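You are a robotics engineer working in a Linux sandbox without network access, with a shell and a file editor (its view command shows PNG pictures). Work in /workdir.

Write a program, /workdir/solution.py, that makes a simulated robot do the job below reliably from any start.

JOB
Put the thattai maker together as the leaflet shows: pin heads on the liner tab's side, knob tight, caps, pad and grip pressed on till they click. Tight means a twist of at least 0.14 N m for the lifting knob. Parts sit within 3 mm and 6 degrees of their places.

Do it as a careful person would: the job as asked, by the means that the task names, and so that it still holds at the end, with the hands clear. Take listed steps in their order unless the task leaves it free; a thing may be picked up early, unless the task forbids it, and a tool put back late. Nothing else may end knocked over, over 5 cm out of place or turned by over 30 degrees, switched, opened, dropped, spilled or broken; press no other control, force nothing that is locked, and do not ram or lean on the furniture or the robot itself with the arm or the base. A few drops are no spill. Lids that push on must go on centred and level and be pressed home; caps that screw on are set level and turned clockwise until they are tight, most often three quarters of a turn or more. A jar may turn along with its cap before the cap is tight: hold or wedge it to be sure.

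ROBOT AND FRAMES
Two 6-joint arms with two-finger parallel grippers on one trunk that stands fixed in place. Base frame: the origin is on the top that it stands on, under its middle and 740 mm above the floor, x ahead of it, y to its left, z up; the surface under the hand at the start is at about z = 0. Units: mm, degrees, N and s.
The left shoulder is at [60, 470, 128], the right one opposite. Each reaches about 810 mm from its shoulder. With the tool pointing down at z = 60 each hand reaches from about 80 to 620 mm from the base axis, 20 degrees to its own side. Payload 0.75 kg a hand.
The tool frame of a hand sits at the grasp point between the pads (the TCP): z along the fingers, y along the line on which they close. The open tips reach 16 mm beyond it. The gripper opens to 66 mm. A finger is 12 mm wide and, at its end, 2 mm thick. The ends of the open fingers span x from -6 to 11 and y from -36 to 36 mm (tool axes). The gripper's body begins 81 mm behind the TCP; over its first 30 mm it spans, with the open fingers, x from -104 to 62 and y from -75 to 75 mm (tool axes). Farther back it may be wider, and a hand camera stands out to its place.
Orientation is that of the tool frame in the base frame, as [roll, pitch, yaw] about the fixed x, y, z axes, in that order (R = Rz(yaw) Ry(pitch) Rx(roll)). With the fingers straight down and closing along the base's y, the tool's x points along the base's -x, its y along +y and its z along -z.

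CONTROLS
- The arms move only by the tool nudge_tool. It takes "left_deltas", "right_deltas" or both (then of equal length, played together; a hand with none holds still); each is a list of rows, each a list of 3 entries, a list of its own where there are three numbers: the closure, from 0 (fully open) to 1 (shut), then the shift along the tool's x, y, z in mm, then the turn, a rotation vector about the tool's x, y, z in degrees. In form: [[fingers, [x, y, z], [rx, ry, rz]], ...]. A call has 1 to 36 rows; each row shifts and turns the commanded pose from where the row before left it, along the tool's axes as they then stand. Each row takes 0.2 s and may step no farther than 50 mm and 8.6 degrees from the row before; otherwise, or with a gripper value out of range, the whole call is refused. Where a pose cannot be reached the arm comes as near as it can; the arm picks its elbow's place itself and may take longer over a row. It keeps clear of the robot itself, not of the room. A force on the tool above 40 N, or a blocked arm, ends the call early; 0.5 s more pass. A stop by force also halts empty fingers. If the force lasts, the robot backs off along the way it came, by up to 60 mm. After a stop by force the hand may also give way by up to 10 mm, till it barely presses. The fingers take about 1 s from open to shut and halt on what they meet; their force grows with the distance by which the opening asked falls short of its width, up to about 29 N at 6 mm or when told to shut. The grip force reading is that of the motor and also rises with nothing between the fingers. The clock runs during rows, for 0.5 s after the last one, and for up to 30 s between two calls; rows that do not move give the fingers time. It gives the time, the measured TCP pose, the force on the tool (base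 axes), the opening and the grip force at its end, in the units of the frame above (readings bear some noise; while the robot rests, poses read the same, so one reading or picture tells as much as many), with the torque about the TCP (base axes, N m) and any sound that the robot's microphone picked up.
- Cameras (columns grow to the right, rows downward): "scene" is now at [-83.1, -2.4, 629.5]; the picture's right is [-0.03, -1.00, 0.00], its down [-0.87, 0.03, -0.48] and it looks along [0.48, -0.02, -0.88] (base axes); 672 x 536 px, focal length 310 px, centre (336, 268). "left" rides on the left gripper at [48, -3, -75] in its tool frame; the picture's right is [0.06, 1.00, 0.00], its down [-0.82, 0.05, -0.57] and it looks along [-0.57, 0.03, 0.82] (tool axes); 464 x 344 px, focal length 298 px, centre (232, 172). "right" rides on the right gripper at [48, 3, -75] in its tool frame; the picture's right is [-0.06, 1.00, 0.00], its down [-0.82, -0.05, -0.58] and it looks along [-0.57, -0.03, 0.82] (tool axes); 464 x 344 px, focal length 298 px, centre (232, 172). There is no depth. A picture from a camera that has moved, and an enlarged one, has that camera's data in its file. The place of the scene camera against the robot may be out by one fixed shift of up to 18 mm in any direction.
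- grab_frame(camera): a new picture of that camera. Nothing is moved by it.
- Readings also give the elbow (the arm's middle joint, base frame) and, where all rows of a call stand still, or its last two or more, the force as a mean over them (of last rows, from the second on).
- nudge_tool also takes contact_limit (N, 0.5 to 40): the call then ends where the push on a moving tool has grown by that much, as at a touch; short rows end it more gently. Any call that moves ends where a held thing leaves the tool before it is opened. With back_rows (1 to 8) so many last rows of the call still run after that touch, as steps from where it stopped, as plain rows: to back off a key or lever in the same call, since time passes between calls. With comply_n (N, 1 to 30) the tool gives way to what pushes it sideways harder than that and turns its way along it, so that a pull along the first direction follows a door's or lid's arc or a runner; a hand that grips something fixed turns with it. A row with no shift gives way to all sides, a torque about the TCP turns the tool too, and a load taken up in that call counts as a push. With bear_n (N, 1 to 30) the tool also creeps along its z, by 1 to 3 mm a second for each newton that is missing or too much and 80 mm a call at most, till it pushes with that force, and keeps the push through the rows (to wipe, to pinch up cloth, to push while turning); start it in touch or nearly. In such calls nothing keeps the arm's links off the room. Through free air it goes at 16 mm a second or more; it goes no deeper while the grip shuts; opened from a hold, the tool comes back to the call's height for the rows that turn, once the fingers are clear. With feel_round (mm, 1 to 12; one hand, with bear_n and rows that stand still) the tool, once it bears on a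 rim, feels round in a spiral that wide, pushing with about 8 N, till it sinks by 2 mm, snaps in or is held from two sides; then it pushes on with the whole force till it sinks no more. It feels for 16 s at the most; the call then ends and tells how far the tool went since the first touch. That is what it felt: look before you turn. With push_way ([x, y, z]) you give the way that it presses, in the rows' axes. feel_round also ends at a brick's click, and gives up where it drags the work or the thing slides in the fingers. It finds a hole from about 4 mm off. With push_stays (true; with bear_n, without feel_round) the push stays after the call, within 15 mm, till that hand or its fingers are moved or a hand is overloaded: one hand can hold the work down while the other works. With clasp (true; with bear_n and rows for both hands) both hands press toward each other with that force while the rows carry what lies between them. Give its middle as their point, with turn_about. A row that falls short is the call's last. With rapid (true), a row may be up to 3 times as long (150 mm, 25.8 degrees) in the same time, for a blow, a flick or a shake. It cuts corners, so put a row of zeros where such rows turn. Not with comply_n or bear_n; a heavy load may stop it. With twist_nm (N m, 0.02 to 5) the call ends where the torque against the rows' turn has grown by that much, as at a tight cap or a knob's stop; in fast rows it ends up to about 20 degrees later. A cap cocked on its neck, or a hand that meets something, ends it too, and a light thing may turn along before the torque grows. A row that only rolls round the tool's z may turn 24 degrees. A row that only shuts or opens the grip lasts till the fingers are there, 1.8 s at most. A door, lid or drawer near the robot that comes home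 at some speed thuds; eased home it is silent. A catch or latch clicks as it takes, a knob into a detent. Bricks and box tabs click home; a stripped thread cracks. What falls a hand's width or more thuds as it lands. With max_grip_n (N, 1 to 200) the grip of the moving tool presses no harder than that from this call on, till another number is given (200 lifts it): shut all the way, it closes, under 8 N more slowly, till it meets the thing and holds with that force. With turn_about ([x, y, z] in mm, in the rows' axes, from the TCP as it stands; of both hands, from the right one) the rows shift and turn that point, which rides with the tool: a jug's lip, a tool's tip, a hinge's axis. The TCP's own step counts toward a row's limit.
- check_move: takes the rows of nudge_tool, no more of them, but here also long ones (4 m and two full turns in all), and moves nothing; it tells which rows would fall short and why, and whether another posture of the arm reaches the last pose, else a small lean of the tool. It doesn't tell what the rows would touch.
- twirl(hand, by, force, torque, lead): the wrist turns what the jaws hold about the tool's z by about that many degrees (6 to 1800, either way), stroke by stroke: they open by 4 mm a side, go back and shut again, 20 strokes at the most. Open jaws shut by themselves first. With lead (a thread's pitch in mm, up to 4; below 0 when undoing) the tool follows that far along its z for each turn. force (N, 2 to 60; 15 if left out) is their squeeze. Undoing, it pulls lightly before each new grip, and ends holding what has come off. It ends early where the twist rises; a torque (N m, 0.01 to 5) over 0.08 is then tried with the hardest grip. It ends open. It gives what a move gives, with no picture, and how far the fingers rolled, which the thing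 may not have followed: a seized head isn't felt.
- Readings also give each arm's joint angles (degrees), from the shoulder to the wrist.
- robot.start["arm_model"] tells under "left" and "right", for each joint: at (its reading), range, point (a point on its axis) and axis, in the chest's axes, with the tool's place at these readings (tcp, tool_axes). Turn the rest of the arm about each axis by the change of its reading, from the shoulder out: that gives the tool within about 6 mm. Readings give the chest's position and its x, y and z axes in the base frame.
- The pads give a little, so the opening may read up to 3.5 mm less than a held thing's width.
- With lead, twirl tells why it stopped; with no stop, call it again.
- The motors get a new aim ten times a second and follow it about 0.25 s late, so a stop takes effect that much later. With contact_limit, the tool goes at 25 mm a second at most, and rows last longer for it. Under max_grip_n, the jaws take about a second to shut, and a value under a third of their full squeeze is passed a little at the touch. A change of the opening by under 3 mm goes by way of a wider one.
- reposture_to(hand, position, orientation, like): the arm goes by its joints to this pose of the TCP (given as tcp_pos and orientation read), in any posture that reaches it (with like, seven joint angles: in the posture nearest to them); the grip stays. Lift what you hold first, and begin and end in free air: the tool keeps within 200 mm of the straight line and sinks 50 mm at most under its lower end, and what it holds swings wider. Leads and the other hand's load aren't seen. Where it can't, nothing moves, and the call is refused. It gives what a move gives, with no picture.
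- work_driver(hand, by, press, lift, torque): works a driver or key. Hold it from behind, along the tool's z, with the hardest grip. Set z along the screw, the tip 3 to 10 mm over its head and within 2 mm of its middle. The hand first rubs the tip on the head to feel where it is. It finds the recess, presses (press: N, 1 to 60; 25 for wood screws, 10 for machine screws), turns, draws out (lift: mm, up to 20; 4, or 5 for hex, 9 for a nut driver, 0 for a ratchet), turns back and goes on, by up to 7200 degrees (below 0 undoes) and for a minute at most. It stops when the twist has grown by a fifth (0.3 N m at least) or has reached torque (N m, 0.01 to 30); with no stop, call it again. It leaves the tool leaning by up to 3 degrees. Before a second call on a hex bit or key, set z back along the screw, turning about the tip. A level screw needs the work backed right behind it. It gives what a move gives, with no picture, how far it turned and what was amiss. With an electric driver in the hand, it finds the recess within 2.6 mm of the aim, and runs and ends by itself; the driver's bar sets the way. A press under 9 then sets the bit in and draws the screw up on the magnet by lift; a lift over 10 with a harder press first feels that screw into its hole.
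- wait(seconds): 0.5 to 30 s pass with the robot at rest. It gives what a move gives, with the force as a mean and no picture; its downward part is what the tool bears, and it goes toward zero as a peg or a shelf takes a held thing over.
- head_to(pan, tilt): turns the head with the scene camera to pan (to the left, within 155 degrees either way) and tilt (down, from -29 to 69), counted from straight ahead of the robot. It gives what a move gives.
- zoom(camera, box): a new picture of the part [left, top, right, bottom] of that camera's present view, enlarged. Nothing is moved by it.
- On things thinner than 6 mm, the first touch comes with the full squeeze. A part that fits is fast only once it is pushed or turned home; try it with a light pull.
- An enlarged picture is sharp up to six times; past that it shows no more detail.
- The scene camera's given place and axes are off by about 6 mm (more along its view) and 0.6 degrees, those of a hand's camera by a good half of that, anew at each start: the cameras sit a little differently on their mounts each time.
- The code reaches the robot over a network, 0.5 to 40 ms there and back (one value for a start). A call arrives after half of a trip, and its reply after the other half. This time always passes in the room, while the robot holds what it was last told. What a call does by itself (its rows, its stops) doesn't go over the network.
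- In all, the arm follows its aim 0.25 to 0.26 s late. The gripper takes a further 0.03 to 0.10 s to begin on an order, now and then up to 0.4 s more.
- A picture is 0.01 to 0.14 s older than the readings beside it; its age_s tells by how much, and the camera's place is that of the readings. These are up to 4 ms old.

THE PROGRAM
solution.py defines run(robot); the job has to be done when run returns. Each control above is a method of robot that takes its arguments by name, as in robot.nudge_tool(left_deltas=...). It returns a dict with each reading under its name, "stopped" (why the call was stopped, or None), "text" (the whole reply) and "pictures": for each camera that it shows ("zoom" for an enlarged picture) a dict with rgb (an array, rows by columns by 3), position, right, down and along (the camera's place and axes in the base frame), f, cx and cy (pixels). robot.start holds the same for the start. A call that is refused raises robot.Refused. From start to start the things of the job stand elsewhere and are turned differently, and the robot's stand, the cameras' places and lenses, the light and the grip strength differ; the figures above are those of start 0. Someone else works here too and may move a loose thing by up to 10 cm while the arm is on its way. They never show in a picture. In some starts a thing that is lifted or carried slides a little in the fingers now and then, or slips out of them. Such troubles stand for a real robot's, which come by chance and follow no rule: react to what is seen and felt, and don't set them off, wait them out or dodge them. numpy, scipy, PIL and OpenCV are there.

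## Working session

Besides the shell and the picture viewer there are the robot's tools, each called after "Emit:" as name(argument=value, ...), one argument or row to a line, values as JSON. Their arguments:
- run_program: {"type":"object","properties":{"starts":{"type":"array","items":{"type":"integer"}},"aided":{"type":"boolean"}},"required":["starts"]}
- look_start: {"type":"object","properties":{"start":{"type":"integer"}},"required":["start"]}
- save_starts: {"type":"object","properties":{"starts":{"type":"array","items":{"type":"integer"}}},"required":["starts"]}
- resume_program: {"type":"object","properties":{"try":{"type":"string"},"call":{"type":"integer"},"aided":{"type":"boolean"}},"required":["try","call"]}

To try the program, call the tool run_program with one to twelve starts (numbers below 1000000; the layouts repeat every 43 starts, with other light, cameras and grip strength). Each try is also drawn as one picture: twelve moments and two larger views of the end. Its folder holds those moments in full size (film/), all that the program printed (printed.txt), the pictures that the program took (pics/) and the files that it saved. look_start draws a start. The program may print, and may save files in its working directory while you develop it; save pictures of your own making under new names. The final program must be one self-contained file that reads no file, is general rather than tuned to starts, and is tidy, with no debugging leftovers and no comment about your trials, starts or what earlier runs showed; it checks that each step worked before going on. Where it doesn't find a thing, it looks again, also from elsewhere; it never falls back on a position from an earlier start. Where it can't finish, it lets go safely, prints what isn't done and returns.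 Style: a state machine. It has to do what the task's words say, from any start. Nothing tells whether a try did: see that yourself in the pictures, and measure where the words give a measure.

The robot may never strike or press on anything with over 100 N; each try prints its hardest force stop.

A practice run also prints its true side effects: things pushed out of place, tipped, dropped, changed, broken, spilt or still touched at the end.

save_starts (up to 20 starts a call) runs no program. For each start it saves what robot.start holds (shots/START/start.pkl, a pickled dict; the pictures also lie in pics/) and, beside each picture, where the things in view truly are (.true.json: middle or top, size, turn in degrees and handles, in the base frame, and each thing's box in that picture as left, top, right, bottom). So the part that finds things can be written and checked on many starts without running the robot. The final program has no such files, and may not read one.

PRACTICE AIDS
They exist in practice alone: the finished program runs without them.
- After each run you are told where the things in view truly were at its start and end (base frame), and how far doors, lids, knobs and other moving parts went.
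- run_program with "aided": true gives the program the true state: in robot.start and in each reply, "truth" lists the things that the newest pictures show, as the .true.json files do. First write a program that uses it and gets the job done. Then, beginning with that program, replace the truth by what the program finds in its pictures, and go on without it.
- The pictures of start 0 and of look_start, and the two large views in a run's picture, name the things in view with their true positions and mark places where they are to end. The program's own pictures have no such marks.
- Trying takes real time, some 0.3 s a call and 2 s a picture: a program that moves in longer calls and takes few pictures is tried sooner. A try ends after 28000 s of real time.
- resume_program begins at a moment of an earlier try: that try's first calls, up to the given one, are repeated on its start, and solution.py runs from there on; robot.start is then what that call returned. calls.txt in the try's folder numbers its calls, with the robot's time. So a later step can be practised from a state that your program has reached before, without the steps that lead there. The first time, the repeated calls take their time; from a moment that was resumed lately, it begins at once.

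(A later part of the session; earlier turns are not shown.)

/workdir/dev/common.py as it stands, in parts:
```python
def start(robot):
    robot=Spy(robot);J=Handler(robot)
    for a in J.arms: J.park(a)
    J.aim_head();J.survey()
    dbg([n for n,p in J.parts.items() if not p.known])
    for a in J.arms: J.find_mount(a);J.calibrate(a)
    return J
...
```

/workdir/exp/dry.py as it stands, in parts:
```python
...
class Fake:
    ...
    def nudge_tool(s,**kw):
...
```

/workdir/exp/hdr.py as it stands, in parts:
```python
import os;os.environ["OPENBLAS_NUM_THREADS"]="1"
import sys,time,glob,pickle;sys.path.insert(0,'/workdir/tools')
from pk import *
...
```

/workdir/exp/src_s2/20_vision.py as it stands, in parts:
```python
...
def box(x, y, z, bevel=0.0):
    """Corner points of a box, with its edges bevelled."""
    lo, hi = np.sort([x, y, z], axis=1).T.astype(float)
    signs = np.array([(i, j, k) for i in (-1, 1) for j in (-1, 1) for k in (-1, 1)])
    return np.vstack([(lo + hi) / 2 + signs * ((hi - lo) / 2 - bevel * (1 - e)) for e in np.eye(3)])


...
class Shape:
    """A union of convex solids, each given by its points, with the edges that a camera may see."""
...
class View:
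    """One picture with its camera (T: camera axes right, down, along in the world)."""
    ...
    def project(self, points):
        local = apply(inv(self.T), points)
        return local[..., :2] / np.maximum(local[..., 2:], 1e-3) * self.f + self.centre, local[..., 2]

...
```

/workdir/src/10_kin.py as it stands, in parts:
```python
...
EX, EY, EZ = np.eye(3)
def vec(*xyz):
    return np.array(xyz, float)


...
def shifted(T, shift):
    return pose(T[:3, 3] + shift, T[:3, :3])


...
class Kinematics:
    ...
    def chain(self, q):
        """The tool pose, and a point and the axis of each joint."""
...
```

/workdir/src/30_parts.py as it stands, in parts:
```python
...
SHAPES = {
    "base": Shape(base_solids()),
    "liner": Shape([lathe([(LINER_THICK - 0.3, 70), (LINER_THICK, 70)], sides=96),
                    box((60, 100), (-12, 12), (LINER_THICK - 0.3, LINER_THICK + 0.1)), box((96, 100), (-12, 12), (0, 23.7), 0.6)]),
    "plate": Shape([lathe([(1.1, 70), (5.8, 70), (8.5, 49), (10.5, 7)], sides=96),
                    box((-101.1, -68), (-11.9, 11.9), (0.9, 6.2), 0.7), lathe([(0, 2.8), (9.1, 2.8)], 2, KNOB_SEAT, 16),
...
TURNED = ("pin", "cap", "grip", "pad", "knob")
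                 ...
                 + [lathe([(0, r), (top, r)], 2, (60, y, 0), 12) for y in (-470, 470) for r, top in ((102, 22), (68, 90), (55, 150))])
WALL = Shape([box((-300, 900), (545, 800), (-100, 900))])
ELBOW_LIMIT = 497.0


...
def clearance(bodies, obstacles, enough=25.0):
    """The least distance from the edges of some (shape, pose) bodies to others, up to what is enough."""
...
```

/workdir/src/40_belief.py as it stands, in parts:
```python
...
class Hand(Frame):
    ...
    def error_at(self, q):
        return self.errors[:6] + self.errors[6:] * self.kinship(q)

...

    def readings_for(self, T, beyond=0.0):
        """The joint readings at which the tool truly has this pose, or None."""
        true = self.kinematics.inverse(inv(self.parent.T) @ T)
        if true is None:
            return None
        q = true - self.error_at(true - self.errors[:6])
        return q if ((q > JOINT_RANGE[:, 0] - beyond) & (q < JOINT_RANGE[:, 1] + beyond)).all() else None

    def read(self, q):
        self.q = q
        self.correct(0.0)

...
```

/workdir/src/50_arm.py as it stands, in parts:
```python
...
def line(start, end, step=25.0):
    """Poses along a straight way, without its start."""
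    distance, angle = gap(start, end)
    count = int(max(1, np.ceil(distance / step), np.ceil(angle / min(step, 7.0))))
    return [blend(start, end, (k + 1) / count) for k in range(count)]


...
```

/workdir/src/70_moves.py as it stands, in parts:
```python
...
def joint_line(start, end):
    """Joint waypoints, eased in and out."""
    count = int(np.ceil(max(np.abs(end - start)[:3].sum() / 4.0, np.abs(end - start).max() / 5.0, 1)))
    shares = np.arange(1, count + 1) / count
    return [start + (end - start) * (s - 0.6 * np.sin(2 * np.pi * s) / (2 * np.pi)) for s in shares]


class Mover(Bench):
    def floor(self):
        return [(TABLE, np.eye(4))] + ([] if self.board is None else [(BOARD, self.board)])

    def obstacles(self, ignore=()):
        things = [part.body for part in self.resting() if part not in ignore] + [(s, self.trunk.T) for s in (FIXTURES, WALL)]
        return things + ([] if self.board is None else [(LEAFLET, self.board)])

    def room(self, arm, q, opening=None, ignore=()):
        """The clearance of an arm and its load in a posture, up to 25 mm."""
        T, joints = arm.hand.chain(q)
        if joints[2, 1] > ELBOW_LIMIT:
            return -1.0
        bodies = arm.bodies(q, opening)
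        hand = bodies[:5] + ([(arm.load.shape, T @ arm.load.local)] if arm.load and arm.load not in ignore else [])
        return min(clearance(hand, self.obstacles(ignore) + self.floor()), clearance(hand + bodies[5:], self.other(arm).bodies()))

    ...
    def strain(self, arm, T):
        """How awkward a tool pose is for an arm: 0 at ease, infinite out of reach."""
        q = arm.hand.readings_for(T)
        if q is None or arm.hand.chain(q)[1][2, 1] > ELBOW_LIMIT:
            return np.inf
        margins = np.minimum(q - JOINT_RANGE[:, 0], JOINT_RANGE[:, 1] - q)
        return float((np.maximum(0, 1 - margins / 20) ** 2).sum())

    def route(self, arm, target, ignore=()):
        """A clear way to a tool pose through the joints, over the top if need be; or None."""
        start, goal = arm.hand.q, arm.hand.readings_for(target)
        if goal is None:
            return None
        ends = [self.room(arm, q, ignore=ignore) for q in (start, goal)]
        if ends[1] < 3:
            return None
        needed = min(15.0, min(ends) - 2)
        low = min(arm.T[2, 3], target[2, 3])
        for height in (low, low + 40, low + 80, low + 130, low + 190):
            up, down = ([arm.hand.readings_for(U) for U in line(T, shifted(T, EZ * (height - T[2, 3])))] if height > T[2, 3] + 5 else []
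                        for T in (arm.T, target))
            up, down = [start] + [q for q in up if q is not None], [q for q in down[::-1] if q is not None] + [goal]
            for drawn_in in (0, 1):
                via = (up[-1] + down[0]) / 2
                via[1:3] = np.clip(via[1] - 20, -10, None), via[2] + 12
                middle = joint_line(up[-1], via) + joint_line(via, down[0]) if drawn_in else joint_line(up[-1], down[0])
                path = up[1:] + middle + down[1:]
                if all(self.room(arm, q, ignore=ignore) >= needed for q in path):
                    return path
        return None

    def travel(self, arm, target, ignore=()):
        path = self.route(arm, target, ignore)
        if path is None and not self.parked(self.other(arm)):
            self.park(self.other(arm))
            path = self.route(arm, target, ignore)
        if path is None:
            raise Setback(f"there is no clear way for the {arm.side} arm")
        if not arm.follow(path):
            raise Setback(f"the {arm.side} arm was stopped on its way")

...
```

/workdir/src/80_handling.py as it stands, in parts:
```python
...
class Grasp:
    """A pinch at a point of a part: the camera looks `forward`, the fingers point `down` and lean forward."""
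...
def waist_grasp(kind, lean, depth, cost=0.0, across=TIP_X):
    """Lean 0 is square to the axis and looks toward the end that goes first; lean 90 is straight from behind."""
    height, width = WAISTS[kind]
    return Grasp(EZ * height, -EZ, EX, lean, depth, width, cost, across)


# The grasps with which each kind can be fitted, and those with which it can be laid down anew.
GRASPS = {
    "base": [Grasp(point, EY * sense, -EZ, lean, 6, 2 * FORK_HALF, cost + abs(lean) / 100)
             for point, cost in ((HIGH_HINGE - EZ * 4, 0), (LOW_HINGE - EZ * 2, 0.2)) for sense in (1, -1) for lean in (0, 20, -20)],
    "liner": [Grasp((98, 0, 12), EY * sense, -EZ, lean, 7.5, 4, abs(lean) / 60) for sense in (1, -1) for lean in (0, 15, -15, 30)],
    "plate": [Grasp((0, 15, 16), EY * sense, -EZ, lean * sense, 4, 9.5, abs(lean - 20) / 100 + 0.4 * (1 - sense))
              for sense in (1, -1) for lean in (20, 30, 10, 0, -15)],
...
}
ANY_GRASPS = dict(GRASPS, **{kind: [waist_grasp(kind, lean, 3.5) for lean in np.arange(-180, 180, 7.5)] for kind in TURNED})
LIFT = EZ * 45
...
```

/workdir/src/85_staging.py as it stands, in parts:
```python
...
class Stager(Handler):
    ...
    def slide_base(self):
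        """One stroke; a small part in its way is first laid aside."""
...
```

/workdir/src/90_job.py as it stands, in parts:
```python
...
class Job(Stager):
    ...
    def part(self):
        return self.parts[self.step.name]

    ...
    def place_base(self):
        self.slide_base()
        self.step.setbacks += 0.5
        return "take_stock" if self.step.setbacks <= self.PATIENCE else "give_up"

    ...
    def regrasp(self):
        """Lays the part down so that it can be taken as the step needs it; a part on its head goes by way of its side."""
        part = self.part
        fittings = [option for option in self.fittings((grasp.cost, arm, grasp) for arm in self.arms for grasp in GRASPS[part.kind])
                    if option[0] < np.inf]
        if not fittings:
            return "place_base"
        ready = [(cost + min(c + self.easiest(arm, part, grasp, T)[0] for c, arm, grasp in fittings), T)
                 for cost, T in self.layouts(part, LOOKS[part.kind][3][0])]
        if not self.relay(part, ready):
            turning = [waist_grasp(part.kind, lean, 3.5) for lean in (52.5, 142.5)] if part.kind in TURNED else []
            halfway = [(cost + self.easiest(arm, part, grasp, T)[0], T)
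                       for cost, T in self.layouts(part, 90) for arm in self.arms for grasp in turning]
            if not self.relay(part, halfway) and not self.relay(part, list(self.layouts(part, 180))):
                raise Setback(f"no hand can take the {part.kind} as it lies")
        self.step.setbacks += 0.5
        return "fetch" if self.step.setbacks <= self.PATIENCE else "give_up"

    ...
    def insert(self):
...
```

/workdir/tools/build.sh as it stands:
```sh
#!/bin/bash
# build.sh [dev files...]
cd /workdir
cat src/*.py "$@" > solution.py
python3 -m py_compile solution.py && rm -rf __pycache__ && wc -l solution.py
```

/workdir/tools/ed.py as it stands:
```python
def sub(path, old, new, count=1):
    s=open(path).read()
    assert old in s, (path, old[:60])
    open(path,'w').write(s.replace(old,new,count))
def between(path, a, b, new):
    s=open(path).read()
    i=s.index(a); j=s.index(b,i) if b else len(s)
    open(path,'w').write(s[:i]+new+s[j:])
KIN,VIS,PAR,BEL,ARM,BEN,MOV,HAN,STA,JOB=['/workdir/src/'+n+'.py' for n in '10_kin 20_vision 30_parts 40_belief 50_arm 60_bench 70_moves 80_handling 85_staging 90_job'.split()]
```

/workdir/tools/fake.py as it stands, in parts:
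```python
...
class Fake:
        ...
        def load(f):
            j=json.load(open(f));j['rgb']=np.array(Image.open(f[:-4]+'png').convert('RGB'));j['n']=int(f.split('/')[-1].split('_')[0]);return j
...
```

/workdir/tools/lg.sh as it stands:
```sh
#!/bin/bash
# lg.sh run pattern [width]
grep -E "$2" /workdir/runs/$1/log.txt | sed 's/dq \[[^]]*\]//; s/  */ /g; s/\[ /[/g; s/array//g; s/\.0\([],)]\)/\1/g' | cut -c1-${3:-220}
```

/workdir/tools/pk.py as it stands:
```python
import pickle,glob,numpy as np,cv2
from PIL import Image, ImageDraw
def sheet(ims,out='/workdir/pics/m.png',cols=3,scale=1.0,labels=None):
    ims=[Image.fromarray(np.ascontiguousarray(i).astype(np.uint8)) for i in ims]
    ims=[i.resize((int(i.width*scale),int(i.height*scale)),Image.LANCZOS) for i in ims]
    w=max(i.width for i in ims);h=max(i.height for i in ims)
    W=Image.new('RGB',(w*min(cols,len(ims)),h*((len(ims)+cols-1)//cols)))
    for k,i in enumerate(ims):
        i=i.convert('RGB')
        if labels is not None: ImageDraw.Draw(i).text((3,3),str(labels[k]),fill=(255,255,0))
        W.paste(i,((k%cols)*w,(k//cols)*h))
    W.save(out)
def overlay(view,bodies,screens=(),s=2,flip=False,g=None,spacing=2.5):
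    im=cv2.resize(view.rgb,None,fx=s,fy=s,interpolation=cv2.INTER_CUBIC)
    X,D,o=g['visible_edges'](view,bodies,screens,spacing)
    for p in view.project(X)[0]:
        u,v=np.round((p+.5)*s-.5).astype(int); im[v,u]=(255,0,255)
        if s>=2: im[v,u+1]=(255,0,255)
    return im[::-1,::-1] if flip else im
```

View /workdir/runs/018_start27/film.png

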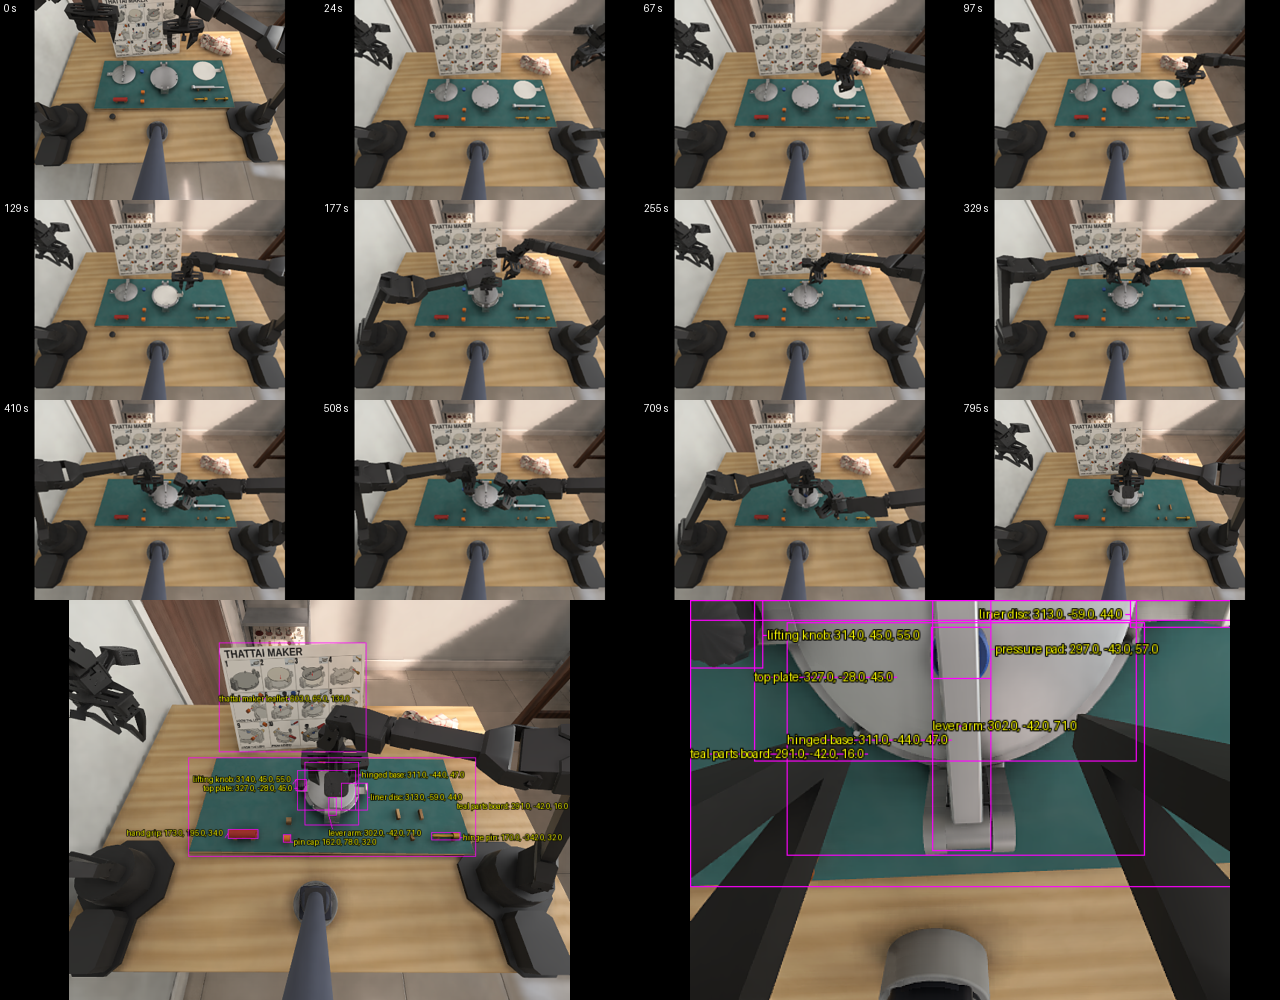

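```bash
cd /workdir && grep -B2 -A1 "blocked" runs/010_start22/printed.txt | cut -c1-330 | head -8; python3 - <<'EOF'
import pickle,numpy as np,json
R=[]
for i in list(range(45))+[86]:
    s=pickle.load(open(f'/workdir/shots/{i}/start.pkl','rb'));q=s['left_joint angles']
    cy=470-300*np.sin(np.radians(q[1]))*np.sin(np.radians(q[0]))
    cl=[t['centre'][:2] for t in json.load(open(f'/workdir/shots/{i}/pics/000_scene.true.json'))['things'] if 'cloth' in t['name']]
    R.append((round(cy),i,q[0],q[1],s['left_elbow'][1],cl))
print(sorted(R)[-4:]);print(sorted(set(tuple(r[5][0]) for r in R if r[5])))
EOF
```

```text
skip base 45 0 None
skip base -90 -10 None
STOP  stopped in row 6 (left hand): the arm was blocked (upper arm on something outside); the commanded pose is now the measured one []
STOP  stopped in row 3 (left hand): the arm was blocked (upper arm on something outside); the commanded pose is now the measured one []
[(510, 13, 29.7, -15.5, 481.0, []), (513, 32, 29.6, -16.9, 484.9, [[549.0, -349.0]]), (516, 29, 35.4, -15.3, 482.0, []), (516, 36, 24.1, -22.2, 494.0, [[649.0, -349.0]])]
[(549.0, -399.0), (549.0, -349.0), (599.0, -399.0), (599.0, -299.0), (649.0, -399.0), (649.0, -349.0)]
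```

```bash
cd /workdir && cat > exp/w.py <<'EOF'
exec(open('/workdir/exp/hdr.py').read())
import json
ims=[]
for n in (22,7,29):
    s=pickle.load(open(f'/workdir/shots/{n}/start.pkl','rb'));v=View(s['pictures']['scene']);im=v.rgb.copy()
    for y,c in((550,(255,0,0)),(600,(0,255,0)),(650,(0,0,255)),(700,(255,255,0))):
        for z in(-740,0):
            for u,w in v.project([(x,y,z) for x in np.arange(-300,3000 if z else 800,40)])[0]: cv2.circle(im,(int(u),int(w)),1,c,-1)
    ims.append(cv2.resize(im[:330,:300],None,fx=1.8,fy=1.8))
Image.fromarray(np.hstack(ims)).save('/workdir/pics/m.png')
EOF
python3 exp/w.py; grep -n "elbow\|joint" runs/010_start22/calls.txt | head -3; ls runs/010_start22
```

```text
calls.txt
film
film.png
log.pkl
pics
printed.txt
solution.py
```

View /workdir/pics/m.png

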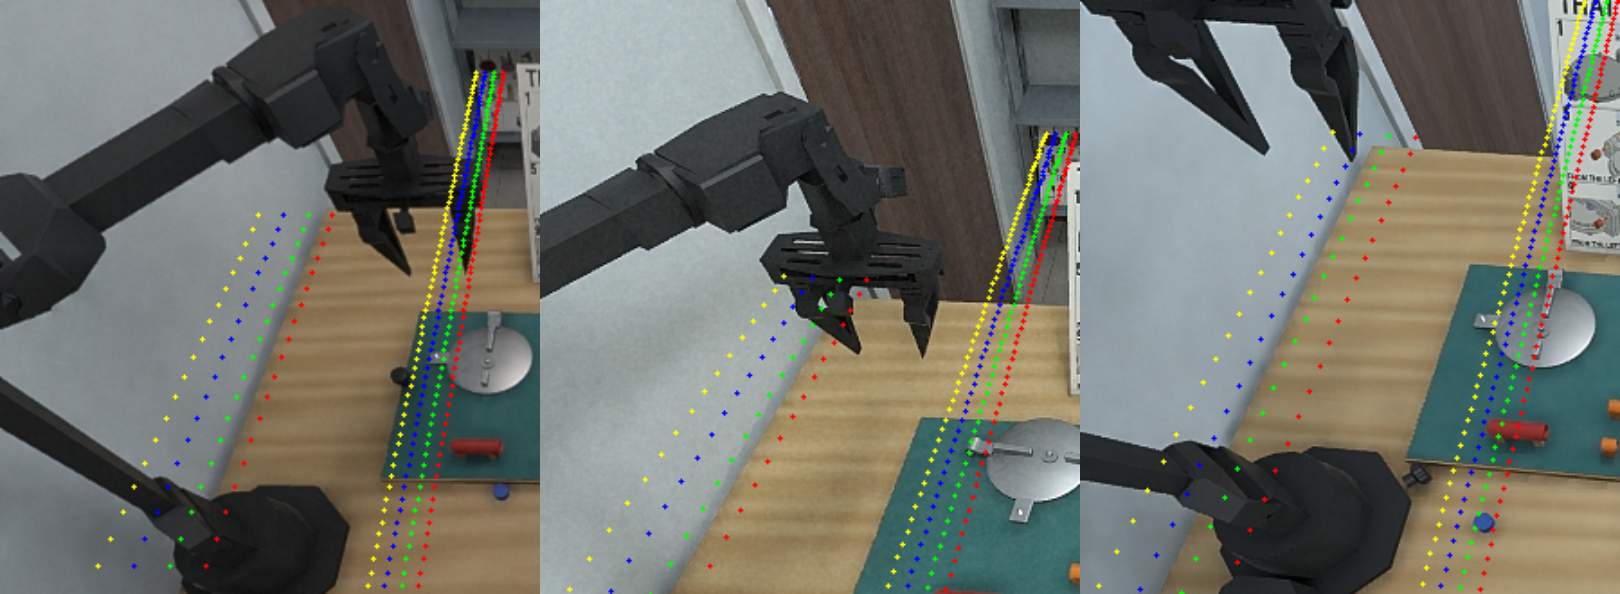

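```bash
cd /workdir && python3 - <<'EOF'
import pickle,numpy as np
L=pickle.load(open('runs/010_start22/log.pkl','rb'))
print(type(L),len(L), type(L[0]), list(L[0])[:8] if isinstance(L[0],dict) else [type(x) for x in L[0]])
def walk(x):
    if isinstance(x,dict):
        if 'left_joint angles' in x: yield x
        else:
            for v in x.values(): yield from walk(v)
    elif isinstance(x,(list,tuple)):
        for v in x: yield from walk(v)
R=[(round(470-300*np.sin(np.radians(r['left_joint angles'][1]))*np.sin(np.radians(r['left_joint angles'][0]))),r['left_joint angles'][:4],r['left_elbow'],bool(r.get('stopped'))) for r in walk(L)]
for r in sorted(R)[-5:]: print(r)
EOF
```

```text
<class 'tuple'> 3 <class 'list'> [<class 'dict'>, <class 'dict'>, <class 'dict'>, <class 'dict'>, <class 'dict'>, <class 'dict'>, <class 'dict'>, <class 'dict'>, <class 'dict'>, <class 'dict'>, <class 'dict'>, <class 'dict'>, <class 'dict'>, <class 'dict'>, <class 'dict'>, <class 'dict'>, <class 'dict'>, <class 'dict'>, <class 'dict'>, <class 'dict'>, <class 'dict'>, <class 'dict'>, <class 'dict'>, <class 'dict'>, <class 'dict'>, <class 'dict'>, <class 'dict'>, <class 'dict'>, <class 'dict'>, <class 'dict'>, <class 'dict'>, <class 'dict'>, <class 'dict'>, <class 'dict'>, <class 'dict'>, <class 'dict'>, <class 'dict'>, <class 'dict'>, <class 'dict'>, <class 'dict'>, <class 'dict'>, <class 'dict'>, <class 'dict'>, <class 'dict'>, <class 'dict'>, <class 'dict'>, <class 'dict'>, <class 'dict'>, <class 'dict'>, <class 'dict'>, <class 'dict'>, <class 'dict'>, <class 'dict'>, <class 'dict'>, <class 'dict'>, <class 'dict'>, <class 'dict'>, <class 'dict'>, <class 'dict'>, <class 'dict'>, <class 'dict'>, <class 'dict'>, <class 'dict'>, <class 'dict'>, <class 'dict'>, <class 'dict'>, <class 'dict'>,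 <class 'dict'>, <class 'dict'>, <class 'dict'>, <class 'dict'>, <class 'dict'>, <class 'dict'>, <class 'dict'>, <class 'dict'>, <class 'dict'>]
```

```bash
cd /workdir && cat > exp/w.py <<'EOF'
exec(open('/workdir/exp/hdr.py').read())
L=pickle.load(open('runs/010_start22/log.pkl','rb'))
print(str({k:str(v)[:40] for k,v in L[0][-1].items()})[:500])
EOF
python3 exp/w.py
```

```text
{'tag': 'pin capz', 'side': 'left', 'T': '[[ -0.68   0.44   0.59 294.1 ]\n [  0.34 ', 'w': '65.9', 'pic': "{'position': array([215.8, 230.3, 115.7]"}
```

```bash
cd /workdir && python3 - <<'EOF'
import sys; sys.path.insert(0,'/workdir/tools')
from ed import *
sub(PAR,'''WALL = Shape([box((-300, 900), (545, 800), (-100, 900))])
ELBOW_LIMIT = 497.0
''','''WALL_Y = 568.0
WALL = Shape([box((-300, 900), (WALL_Y, 800), (-100, 900))])
''')
sub(BEL,'''    def readings_for''','''    def meets_wall(self, q):
        """Whether the bend of the upper arm, behind the elbow, swings too far to the left."""
        waist, shoulder = np.radians((q + self.error_at(q))[:2])
        return self.kinematics.shoulder[1] + self.kinematics.mirror * 300 * np.sin(shoulder) * np.sin(waist) > WALL_Y

    def readings_for''')
sub(MOV,'''        T, joints = arm.hand.chain(q)
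        if joints[2, 1] > ELBOW_LIMIT:
            return -1.0
        bodies = arm.bodies(q, opening)
''','''        if arm.hand.meets_wall(q):
            return -np.inf
        bodies, T = arm.bodies(q, opening), arm.hand.chain(q)[0]
''')
sub(MOV,'arm.hand.chain(q)[1][2, 1] > ELBOW_LIMIT','arm.hand.meets_wall(q)')
between(MOV,'    def route','    def travel','''    def climb(self, arm, T, height):
        """Joint readings straight up from a tool pose toward a height, as far as the arm can."""
        readings = [arm.hand.readings_for(U) for U in line(T, shifted(T, EZ * (height - T[2, 3])))] if height > T[2, 3] + 5 else []
        return list(itertools.takewhile(lambda q: q is not None and not arm.hand.meets_wall(q), readings))

    def route(self, arm, target):
        """A clear way to a tool pose through the joints, over the top if need be; or None."""
        start, goal = arm.hand.q, arm.hand.readings_for(target, 2.0)
        if goal is None:
            return None
        first, last = self.room(arm, start), self.room(arm, goal)
        if last < 1:
            return None
        low = min(arm.T[2, 3], target[2, 3])
        for wanted, height in itertools.product((18.0, 8.0), low + vec(0, 40, 80, 130, 190)):
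            up, down = [start] + self.climb(arm, arm.T, height), self.climb(arm, target, height)[::-1] + [goal]
            via = (up[-1] + down[0]) / 2
            via[1:3] = max(via[1] - 20, -12), min(via[2] + 12, 125)
            for middle in (joint_line(up[-1], down[0]), joint_line(up[-1], via) + joint_line(via, down[0])):
                path = up[1:] + middle + down[1:]
                gone = np.cumsum(np.abs(np.diff([start] + path, axis=0)) @ (2, 2, 2, 0.5, 1, 0.3))
                needed = np.minimum(wanted, np.minimum(max(first, -20) + 0.4 * gone, last + 0.4 * (gone[-1] - gone)) - 3)
                if all(self.room(arm, q) >= least for q, least in zip(path, needed)):
                    return path
        return None

''')
sub(MOV,'def travel(self, arm, target, ignore=()):','def travel(self, arm, target):')
sub(MOV,'self.route(arm, target, ignore)','self.route(arm, target)',2)
sub(MOV,'def room(self, arm, q, opening=None, ignore=()):','def room(self, arm, q, opening=None):')
sub(MOV,' if arm.load and arm.load not in ignore else',' if arm.load else')
sub(MOV,'clearance(hand, self.obstacles(ignore) + self.floor())','clearance(hand, self.obstacles() + self.floor())')
between(HAN,'ANY_GRASPS = ','LIFT =','''ANY_GRASPS = dict(GRASPS, **{kind: loose_grasps(kind) for kind in TURNED})
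''')
sub(HAN,'''# The grasps with which''','''def loose_grasps(kind):
    """Pinches round the waist from any side, deep or shallow, and across the ends of a short part."""
    grasps = [waist_grasp(kind, lean, depth, cost) for lean in np.arange(-180, 180, 7.5) for depth, cost in ((3.5, 0), (1.8, 1))]
    middle = SHAPES[kind].middle
    return grasps + [Grasp(middle, EY * sense, EX, 0, 4, 2 * middle[2], 0.5) for sense in (1, -1) if middle[2] < 20 and kind != "pin"]


# The grasps with which''')
sub(JOB,'''        part = self.part
        fittings = [option''','''        part, self.arm = self.part, None
        fittings = [option''')
sub(JOB,'''        self.slide_base()
''','''        self.arm = None
        self.slide_base()
''')
EOF
tools/build.sh dev/log.py dev/job.py; time (echo 7 21 29 34 2 32 8 9 12 15 25 33 36 | xargs -n1 | xargs -P2 -I{} sh -c 'timeout 100 python3 exp/dry.py {} 2>&1 | tail -1' | sort -n)
```

```text
1986 solution.py
2 1031s cpu27 slid0 laid2 OK
7 990s cpu18 slid0 laid1 OK
8 985s cpu15 slid1 laid0 OK
9 1022s cpu20 slid2 laid1 OK
12 979s cpu16 slid1 laid0 OK
15 982s cpu16 slid1 laid0 OK
21 996s cpu18 slid0 laid1 OK
25 1072s cpu34 slid1 laid2 OK
29 1062s cpu22 slid1 laid2 OK
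32 1044s cpu21 slid1 laid1 OK
33 5s cpu14 slid0 laid0 liner: no hand can take the liner as it lies|Not done: liner, plate, low pin, low cap, knob, pad, lever, high pin, high cap, grip
34 1011s cpu15 slid0 laid1 OK
36 985s cpu17 slid1 laid0 OK
real	2m9.392s
user	4m9.989s
sys	0m2.652s
```

Emit:
run_program(
  starts=[27,16,23],
  aided=true,
)

```text
start 27: the program ran to its end; ended at 926 s after 492 calls; force stops 0; side effects: none; picture: runs/020_start27/film.png
truly, at the start (base frame, mm): hinged base middle [310.0, -42.0, 47.0], turned -90.0 degrees; liner disc middle [370.0, -307.0, 24.0], turned -90.0 degrees; top plate middle [362.0, 214.0, 23.0], turned -90.0 degrees; lever arm middle [240.0, -282.0, 32.0], turned 180.0 degrees; hinge pin middle [170.0, -232.0, 32.0], turned 89.0 degrees; hinge pin middle [170.0, -342.0, 32.0], turned 89.0 degrees; pressure pad middle [364.0, 90.0, 19.0], turned -112.0 degrees; lifting knob middle [83.0, 228.0, 14.0], turned -90.0 degrees; hand grip middle [172.0, 195.0, 34.0], turned -90.0 degrees; pin cap middle [217.0, 78.0, 32.0], turned -90.0 degrees; pin cap middle [162.0, 78.0, 32.0], turned -90.0 degrees; teal parts board middle [291.0, -41.0, 16.0], turned -90.0 degrees; thattai maker leaflet middle [603.0, 65.0, 133.0], turned -85.0 degrees
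truly, at the end (base frame, mm): hinged base middle [310.0, -41.0, 47.0], turned -90.0 degrees; liner disc middle [311.0, -57.0, 44.0], turned -89.0 degrees; top plate middle [324.0, -25.0, 45.0], turned -89.0 degrees; lever arm middle [240.0, -282.0, 32.0], turned 180.0 degrees; hinge pin middle [401.0, -42.0, 43.0], turned -41.0 degrees; hinge pin middle [169.0, -342.0, 32.0], turned 140.0 degrees; pressure pad middle [364.0, 90.0, 19.0], turned -112.0 degrees; lifting knob middle [309.0, 47.0, 56.0], turned 160.0 degrees; hand grip middle [172.0, 195.0, 34.0], turned -92.0 degrees; pin cap middle [216.0, 78.0, 32.0], turned -92.0 degrees; pin cap middle [400.0, -10.0, 44.0], turned -178.0 degrees; checked cloth middle [599.0, -399.0, 16.0], its own corners [[633.0, -364.0, 1.0], [575.0, -300.0, 3.0], [542.0, -469.0, 7.0], [697.0, -483.0, 1.0]], 29% lying open
plate: the plate does not go in
low pin: the right hand does not hold the pin
knob: the knob has come off its stud
knob: the knob is not found
knob: the knob is not found
knob: the knob is not found
knob: the knob is not found
knob: the knob is not found
knob: the knob is not found
knob: the knob is not found
Not done: knob, pad, lever, high pin, high cap, grip

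start 16: the program ran to its end; ended at 1040 s after 526 calls; force stops 8, the hardest at 48 N; side effects: none; picture: runs/020_start16/film.png
truly, at the start (base frame, mm): hinged base middle [398.0, 38.0, 47.0], turned 92.0 degrees; liner disc middle [412.0, -323.0, 24.0], turned -82.0 degrees; top plate middle [418.0, 317.0, 23.0], turned 24.0 degrees; lever arm middle [276.0, -218.0, 32.0], turned 177.0 degrees; hinge pin middle [209.0, -164.0, 32.0], turned 87.0 degrees; hinge pin middle [202.0, -274.0, 32.0], turned 87.0 degrees; pressure pad middle [173.0, 318.0, 7.0], turned 47.0 degrees; lifting knob middle [244.0, 192.0, 26.0], turned -53.0 degrees; hand grip middle [233.0, 262.0, 34.0], turned -93.0 degrees; pin cap middle [271.0, 143.0, 32.0], turned -93.0 degrees; pin cap middle [216.0, 146.0, 32.0], turned -93.0 degrees; checked cloth middle [649.0, -349.0, 16.0], its own corners [[683.0, -314.0, 1.0], [625.0, -250.0, 3.0], [592.0, -419.0, 7.0], [747.0, -433.0, 1.0]], 29% lying open; teal parts board middle [339.0, 20.0, 16.0], turned -93.0 degrees
truly, at the end (base frame, mm): hinged base middle [282.0, -2.0, 47.0], turned -92.0 degrees; liner disc middle [282.0, -18.0, 44.0], turned -92.0 degrees; top plate middle [298.0, 14.0, 45.0], turned -93.0 degrees; lever arm middle [276.0, -218.0, 32.0], turned 177.0 degrees; hinge pin middle [209.0, -164.0, 32.0], turned 2.0 degrees; hinge pin middle [373.0, -7.0, 43.0], turned -30.0 degrees; pressure pad middle [173.0, 318.0, 7.0], turned 47.0 degrees; lifting knob middle [288.0, 87.0, 55.0], turned -10.0 degrees; hand grip middle [233.0, 262.0, 34.0], turned -34.0 degrees; pin cap middle [271.0, 143.0, 32.0], turned -47.0 degrees; pin cap middle [374.0, 25.0, 43.0], turned -2.0 degrees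; checked cloth middle [649.0, -349.0, 16.0], its own corners [[683.0, -314.0, 1.0], [625.0, -250.0, 3.0], [592.0, -419.0, 7.0], [747.0, -433.0, 1.0]], 29% lying open
pad: the left arm was stopped
pad: the left arm was stopped
pad: the left arm was stopped
pad: the left arm was stopped
pad: the left arm was stopped
pad: the left arm was stopped
pad: the left arm was stopped
pad: the left arm was stopped
Not done: pad, lever, high pin, high cap, grip

start 23: the program ran to its end; ended at 1402 s after 728 calls; force stops 0; side effects: none; picture: runs/020_start23/film.png
truly, at the start (base frame, mm): hinged base middle [318.0, 3.0, 47.0], turned -90.0 degrees; liner disc middle [371.0, -361.0, 24.0], turned -89.0 degrees; top plate middle [370.0, 253.0, 23.0], turned -25.0 degrees; lever arm middle [247.0, -237.0, 32.0], turned 180.0 degrees; hinge pin middle [178.0, -187.0, 32.0], turned 89.0 degrees; hinge pin middle [177.0, -297.0, 32.0], turned 89.0 degrees; pressure pad middle [217.0, 315.0, 19.0], turned -137.0 degrees; lifting knob middle [90.0, 311.0, 14.0], turned -95.0 degrees; hand grip middle [181.0, 240.0, 34.0], turned -91.0 degrees; pin cap middle [225.0, 123.0, 32.0], turned -90.0 degrees; pin cap middle [170.0, 123.0, 32.0], turned -90.0 degrees; checked cloth middle [599.0, -399.0, 16.0], its own corners [[633.0, -364.0, 1.0], [575.0, -300.0, 3.0], [542.0, -469.0, 7.0], [697.0, -483.0, 1.0]], 29% lying open; teal parts board middle [299.0, 3.0, 16.0], turned -90.0 degrees
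truly, at the end (base frame, mm): hinged base middle [318.0, 4.0, 47.0], turned -90.0 degrees; liner disc middle [319.0, -11.0, 44.0], turned -90.0 degrees; top plate middle [333.0, 21.0, 45.0], turned -91.0 degrees; lever arm middle [307.0, 2.0, 69.0], turned -92.0 degrees; hinge pin middle [227.0, 2.0, 69.0], turned 11.0 degrees; hinge pin middle [409.0, 2.0, 43.0], turned 180.0 degrees; pressure pad middle [303.0, 5.0, 55.0], turned 29.0 degrees; lifting knob middle [319.0, 93.0, 55.0], turned 114.0 degrees; hand grip middle [379.0, 0.0, 69.0], turned 87.0 degrees; pin cap middle [227.0, 34.0, 69.0], turned 0.0 degrees; pin cap middle [409.0, 34.0, 43.0], turned 180.0 degrees; checked cloth middle [599.0, -399.0, 16.0], its own corners [[633.0, -364.0, 1.0], [575.0, -300.0, 3.0], [542.0, -469.0, 7.0], [697.0, -483.0, 1.0]], 29% lying open
plate: the plate does not go in
knob: the knob is not where it was
The thattai maker is put together.
```

```bash
cd /workdir
cat > tools/seg.sh <<'EOF'
#!/bin/bash
# seg.sh run from to pattern [width]   (call numbers)
awk -v a=$2 -v b=$3 '{n=substr($1,2)+0} n>=a&&n<=b' /workdir/runs/$1/log.txt | grep -E "$4" | sed 's/dq \[[^]]*\]//; s/^\[\([0-9]*\) [0-9]*s\]/\1/; s/  */ /g; s/\[ /[/g; s/ \]/]/g; s/array//g' | cut -c1-${5:-170}
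EOF
chmod +x tools/seg.sh; tools/lg.sh 020_start27 'SETB' | head -4;  tools/lg.sh 020_start27 'INS plate|DONE plate' 120 | head -12; tools/lg.sh 020_start16 '>>|SETB' 250| sed -n 3,6p
```

```text
[115 222s] SETBACK plate insert the plate does not go in @ 
[168 332s] SETBACK low pin fetch the right hand does not hold the pin @ lift check_hold
[446 866s] SETBACK knob screw the knob has come off its stud @ regrip
[454 877s] SETBACK knob search the knob is not found @ 
[87 187s] INS plate (24,) seen 0.81 [40. 0.9 0.5] inhand [-0.1 -0. 0.5] [-0. -0.5 -0.2]
[94 196s] INS plate (24,) seen 0.76 [20.9 0.7 0.2] inhand [-0.1 -0. 0.4] [-0. -0.5 -0.2]
[99 200s] INS plate (24,) seen 0.76 [23.3 1. 0.4] inhand [-0.1 -0. 0.4] [-0. -0.6 -0.2]
[103 204s] INS plate (13,) seen 0.75 [15.2 1. 0.4] inhand [-0.1 -0. 0.4] [-0.1 -0.5 -0.1]
[107 208s] INS plate (-0.7,) seen 0.74 [1.6 1.8 0.4] inhand [-0.1 -0. 0.5] [-0.1 -0.6 -0.2]
[111 215s] INS plate (-0.7,) seen 0.74 [-0. 2.5 0.4] inhand [-0.2 -0. 0.5] [-0.2 -0.7 -0.2]
[115 222s] INS plate (-0.7,) seen 0.76 [3. 1. 0.2] inhand [-0.1 -0. 0.4] [-0.3 -0.7 -0.1]
[130 265s] INS plate (24,) seen 0.79 [32.7 2. 1. ] inhand [-0.1 -0. 0.5] [-0.1 -0.7 -0.1]
[136 272s] INS plate (24,) seen 0.77 [23.2 0.8 0.1] inhand [-0.1 -0. 0.5] [-0.1 -0.7 -0.1]
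[140 275s] INS plate (13,) seen 0.74 [16.3 0.5 1.4] inhand [-0.2 -0. 0.5] [-0.3 -2. -0.3]
[144 283s] INS plate (13,) seen 0.75 [11. 1.1 0.8] inhand [-0.2 -0. 0.4] [-0.1 -2.1 0. ]
[148 287s] INS plate (-0.7,) seen 0.75 [0.3 0.4 0.3] inhand [-0.2 -0. 0.6] [0. -2.1 -0.1]
[434 851s] SETBACK pad fetch the left arm was stopped @ pick pinch settle
[435 858s] >> nudge_tool stopped= None stops so far: 1, the hardest at 40 N
[438 861s] >> nudge_tool stopped= None stops so far: 1, the hardest at 40 N
[439 868s] >> nudge_tool stopped= None stops so far: 1, the hardest at 40 N
```

```bash
cd /workdir && awk '{n=substr($1,2)+0} n>=76&&n<=115' runs/020_start27/log.txt | grep 'mv l' | sed 's/  */ /g; s/\[ /[/g' | cut -c1-140; tools/seg.sh 020_start27 160 185 'PINCH|mv r|SURV' 130; tools/seg.sh 020_start16 424 434 'mv|>>|FITT' 200; tools/seg.sh 020_start27 436 446 'obs|INS' 110
```

```text
[76 165s] mv l 1 [368.9 202.5 44.3] err [-0.36 -0.9 0.17] dq [0.16 0.01 -0.02 -0.14 -0.05 0.42] w 23.2 
[77 167s] mv l 3 C [368.3 203. 40.2] err [-0.94 -0.38 0.07] dq [0.19 -0.13 0.24 -0.29 -0.22 -0.07] w 23.2 
[79 172s] mv l 8 [366.9 204.6 78.2] err [-1.65 0.91 -7.29] dq [0.08 0.94 0.09 0.1 0.17 0.18] w 9.7 
[80 180s] mv l 30 [332.4 -36. 101.3] err [-0.68 0.11 -1.1 ] dq [0.1 0.29 -0.33 -0.09 0.45 0.03] w 9.7 
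[88 191s] mv l 4 [331.2 -37.4 83.1] err [-1.65 -1.35 -3.66] dq [0.24 0.48 -0.18 -0.11 -0.02 0.13] w 9.7 
[89 193s] mv l 2 [330.9 -37.3 83.3] err [-1.95 -1.25 -3.46] dq [0.23 0.45 -0.18 -0.01 0.04 0.09] w 9.7 
[90 195s] mv l 2 [332.8 -36.5 83.6] err [-0.05 -0.45 -3.06] dq [0.03 0.29 0.05 -0.05 -0.22 -0.06] w 9.7 
[91 196s] mv l 1 [333.3 -37.1 84.3] err [0.45 -1.05 -2.36] dq [0.02 0.33 -0.12 -0.11 -0.25 0.08] w 9.7 
[95 198s] mv l 1 [332.5 -37. 83.9] err [-0.28 -0.92 -2.71] dq [0. 0.22 0.09 0.14 -0.37 0.1 ] w 9.7 
[96 200s] mv l 1 [333.7 -36.3 86. ] err [0.92 -0.22 -0.71] dq [-0.01 0.19 -0.17 -0.21 0. 0.36] w 9.7 
[100 204s] mv l 7 C [333.4 -35.8 77.1] err [0.63 0.29 1.4 ] dq [0.04 -0.23 0.25 -0.37 -0.19 0.09] w 9.7 
[104 208s] mv l 10 C [334.6 -35.8 64. ] err [1.89 0.41 2.11] dq [-0.15 -0.16 -0.06 -0.12 -0. 0.09] w 9.7 
[108 215s] mv l 25 C [335. -36.3 62.4] err [2.18 -0.12 0.46] dq [-0.17 -0.05 0.07 -0.14 -0.37 0.11] w 9.7 
[112 222s] mv l 25 C [333.5 -35.3 64.8] err [0.74 0.76 2.79] dq [-0.07 -0.36 0.16 -0.08 0.03 0.09] w 9.7 
162 mv r 4 [178.4 -255.5 65.4] err [-0.73 -0.37 0.91] w 31.6 
165 mv r 4 [179.1 -254.3 47.] err [0.03 0.79 1.] w 31.6 
166 mv r 3 C [178.5 -254.9 42.3] err [-0.57 0.26 0.4] w 31.6 
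167 PINCH right pin [176.5 -225.7 32.] tilt 90 hd -90 w 17.0 q [36. -13. 149. 43. 48. -77.] tilt 29 off [0.4 1. 2.1]
168 mv r 8 [181.6 -255.9 79.9] err [1.21 -0.21 -8.77] w 0.0 STOP
172 mv r 20 [330.7 -450.8 245.4] err [0.74 -0.78 -4.52] w 32.1 
175 SURVEY missing [] base [317.7 -35.8 49.] yaw -90.3 tilt 0.0 pad [370.5 95.5 19.] tilt 0 hd -171 knob [90.4 233.5 14.] tilt 0 h
177 mv r 25 [180.9 -260.2 76.7] err [-0.16 1.32 0.79] w 65.9 
180 mv r 2 [175.8 -259.1 62.5] err [-0.8 -1.38 -1.43] w 32.1 
183 mv r 4 [176.3 -258. 45.4] err [-0.29 -0.25 -0.35] w 32.1 
184 mv r 2 C [177.7 -257.8 42.2] err [1.11 -0.06 0.44] w 32.1 
185 PINCH right pin [176.2 -228.3 31.7] tilt 91 hd -90 w 16.7 q [44. -20. 154. 38. 35. -71.] tilt 26 off [0.2 0.7 0.3]
425 FITTINGS [(0.0, 'l'), (0.2, 'l'), (0.2, 'l')]
426 mv l 27 [170.6 312.5 67.4] err [2.81 -1.41 3.48] w 66.0 
429 mv l 4 [166.3 317.5 40.5] err [-1.77 3.4 -1.07] w 36.0 
430 mv l 1 [168.5 313.5 42.2] err [0.53 -0.5 0.63] w 36.0 
433 mv l 4 [168.3 313.6 27.] err [0.32 -0.44 3.95] w 35.7 
434 >> nudge_tool stopped= stopped in row 7 (left hand): the force on the tool passed its limit at 40 N (the readings are from after the stop); the commanded pose is now the measured one stops so far:
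434 mv l 1 [168.5 313.3 27.1] err [0.52 -0.64 4.05] w 35.9 STOP
438 obs left base 0.72 n142 [2.83 -0.7 9.25 -0.62 -0.58 1.03] a1.9 0.1s
438 obs left plate 0.71 n121 [0.09 -0.18 0.17 -0.12 0.06 0.19] a0.5 0.1s
438 obs left knob 0.43 n113 [0.13 -0.46 0.15 0.24 0.1 -0.01] a0.5 0.1s
439 obs scene base 0.61 n1216 [-0.3 0.12 1.08 0.04 0.03 -0.6] a1.4 0.4s
439 obs scene plate 0.71 n627 [0.3 -0.86 0.31 0.24 -0.11 0.31] a3.2 0.1s
439 obs scene knob 0.31 n45 [0.13 0.19 1.15 -0.36 -0.15 0.11] a0.7 0.1s
439 INS knob (3,) seen 0.43 [-7.3 1.1 0.7] inhand [1.1 0. -0.2] [0.2 0. -0.]
445 obs left base 0.52 n359 [-1.03 -0.24 -2. 0.39 -0.06 0.01] a0.9 0.4s
445 obs left plate 0.44 n264 [-0.12 -0.34 0.39 -0.07 0.09 0.03] a1.0 0.2s
445 obs left knob 0.40 n123 [1.73 0.61 4.65 0.21 0.64 -0.08] a3.6 0.1s
446 obs scene base 0.67 n1470 [-0.21 0.29 -0.14 0.03 -0.03 0.06] a2.3 0.1s
446 obs scene plate 0.65 n751 [-1.05 0.19 0.43 -0.25 0.09 0.07] a3.9 0.1s
446 obs scene knob none
446 INS knob (3,) seen 0.40 [-7.4 1.9 0.9] 
```

```bash
cd /workdir && tools/lg.sh 020_start23 'DONE|SETB' 75;  for r in 23 16; do tools/lg.sh 020_start$r 'ROLL' | tail -12 | sed 's/.*ROLL//; s/True//' | tr '\n' ';'; echo; done; tools/lg.sh 020_start23 'LEAN|heard' 75 | sed 's/^\[\([0-9]*\) [0-9]*s\]/\1/; s/nudge_tool stopped= None//' | tr '\n' ';'; tools/lg.sh 020_start23 'obs \w+ knob' | awk '{printf "%s%s:%s ",substr($1,2),substr($4,1,1),$6}'
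```

```text
[72 142s] DONE liner [0.3 0.6 0.2] base [321.5 12.8 49. ] yaw -90.6 tilt 0.
[106 208s] SETBACK plate insert the plate does not go in @ 
[142 274s] DONE plate [-0.3 1.2 0.3] base [321.8 12.9 49. ] yaw -90.4 tilt 
[196 368s] DONE low pin [-0.2 0.3 0.9] base [321.2 13. 49. ] yaw -90.5 tilt
[253 474s] DONE low cap [0.8 0.4 0.2] base [320.8 13.5 49. ] yaw -90.2 tilt
[302 587s] SETBACK knob regrasp the knob is not where it was @ relay lay_do
[470 940s] DONE knob [-0.8 1.4 0.7] base [321.5 13.5 49. ] yaw -90.0 tilt 0
[515 1026s] DONE pad [0.3 1.3 0.2] base [321. 14. 49.] yaw -89.5 tilt 0.1
[561 1114s] DONE lever [-0.4 1.7 0.2] base [321.1 13.7 49. ] yaw -89.7 tilt
[608 1189s] DONE high pin [0.5 0.5 0.9] base [321.1 14. 49. ] yaw -89.5 til
[662 1282s] DONE high cap [0.7 0.3 0.2] base [320.8 14.6 49. ] yaw -90.1 ti
[726 1391s] DONE grip [-0.4 2. 1.1] base [320.7 14.1 49. ] yaw -90.1 tilt 0
 [10. 2.]  q -134.8 lag 0.72 tq 0.12; [10. 2.]  q -144.8 lag 0.71 tq 0.06; [5.2 2. ]  q -149.8 lag 0.94 tq 0.07; [-299.8 7. ]  q 149.5 lag -0.53 tq 0.02; [10. 2.]  q 140.5 lag 0.07 tq -0.03; [10. 2.]  q 130.9 lag 0.48 tq 0.12; [10. 2.]  q 120.4 lag -0.02 tq -0.04; [10. 2.]  q 110.9 lag 0.52 tq 0.0; [10. 2.]  q 101.2 lag 0.84 tq 0.11; [10. 2.]  q 91.9 lag 1.56 tq 0.22; [0.5 0.5]  q 91.2 lag 1.33 tq 0.17; [0.5 0.5]  q 90.8 lag 1.47 tq 0.22;
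 [0.5 0.5]  q 90.4 lag 1.58 tq 0.18; [0.5 0.5]  q 90.0 lag 1.66 tq 0.16; [0.5 0.5]  q 89.1 lag 1.25 tq 0.16; [0.5 0.5]  q 88.9 lag 1.52 tq 0.18; [0.5 0.5]  q 88.1 lag 1.28 tq 0.18; [0.5 0.5]  q 87.6 lag 1.2 tq 0.16; [0.5 0.5]  q 87.4 lag 1.5 tq 0.13; [0.5 0.5]  q 86.9 lag 1.53 tq 0.17; [0.5 0.5]  q 86.2 lag 1.33 tq 0.17; [0.5 0.5]  q 86.2 lag 1.8 tq 0.19; [0.5 0.5]  q 85.6 lag 1.71 tq 0.18; [0.5 0.5]  q 85.1 lag 1.7 tq 0.22;
237 LEAN left [-0. -2. 0.] [412.1 52.6 53. ];237 LEAN right [0. 2. -0.] [411.5 -23.2 52.1];238 LEAN left [-0. -3. 0.] [411.2 50.3 53.4];238 LEAN right [0. 3. -0.] [411.4 -22. 52.2];239 LEAN left [-0. -4. 0.] [410.7 48.8 53.6];239 LEAN right [0. 4. -0.] [411.2 -21.3 52.3];240 >>  heard: snap;504 LEAN left [-0. -0. -2.] [304.3 11.8 72.6];505 LEAN left [-0. -0. -3.] [303.2 12.8 68.9];506 >>  heard: snap;646 LEAN left [0. -2. 0.] [232.5 55.9 80.5];646 LEAN right [-0. 2. -0.] [231.6 -24.8 78.5];647 LEAN left [0. -3. 0.] [231.9 53.9 81.5];647 LEAN right [-0. 3. -0.] [231.6 -23.7 78.6];648 LEAN left [0. -4. 0.] [231.7 52.8 81.7];648 LEAN right [-0. 4. -0.] [231.7 -22.6 78.7];649 >>  heard: snap;711 LEAN left [-2. 0. 0.] [388.2 16.2 78.5];711 LEAN right [2. -0. -0.] [231.2 -24.3 78.8];712 LEAN left [-3. 0. 0.] [382.3 13.2 79.9];712 LEAN right [3. -0. -0.] [231.1 -24.6 78.9];713 >>  heard: snap;17s:0.76 112s:none 112s:0.86 256l:0.80 257l:0.62 259l:0.75 260l:0.66 268l:0.64 269s:none 276l:0.57 277l:0.52 281l:0.53 282l:0.45 284l:0.62 285l:0.47 293l:0.45 294s:0.79 301l:0.64 302l:0.41 306s:0.74 309l:0.68 310l:0.43 312l:0.65 313l:0.44 323l:0.45 324r:0.71 325s:0.53 329l:0.43 330r:0.70 331s:0.63 333l:0.41 334r:0.68 335s:0.73 339l:0.48 340s:0.54 346l:0.48 347s:none 354l:0.50 355s:0.57 361l:0.50 362s:none 368l:0.50 369s:0.59 375l:0.50 376s:none 381l:0.52 382s:0.58 388l:0.53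 389s:none 397l:0.51 398s:0.64 404l:0.51 405s:none 412l:0.50 413s:0.60 419l:0.52 420s:none 444l:0.48 445s:0.56 451l:0.52 452s:none 469l:0.44 470s:0.72 
```

```bash
cd /workdir && tools/lg.sh 020_start23 'ROLL' | tail -5 | head -1; grep -n "" runs/020_start23/calls.txt | sed -n '455,459p' | cut -c1-100; cat > solution.py <<'EOF'
def run(robot):
    out=[]
    for k in range(50):
        r=robot.nudge_tool(left_deltas=[[1,[0,0,0],[0,0,1.5]]]*2+[[1,[0,0,0],[0,0,0]]]*3)
        out.append(f"{r['left_joint angles'][6]:.0f}:{r['left_moment'][2]:.2f}"+(r['text'][r['text'].index('heard'):][:20] if 'heard' in r['text'] else ''))
    print(' '.join(out))
EOF
python3 tools/show.py '020_start23' 260 277 302 310 324 469 -c 6 -s 0.6 2>&1 | tail -2
```

```text
[459 926s] ROLL [10. 2.] True q 110.9 lag 0.52 tq 0.0
455:455 919.4 s nudge_tool
456:456 921.4 s nudge_tool
457:457 922.9 s nudge_tool
458:458 924.5 s nudge_tool
459:459 926.4 s nudge_tool
```

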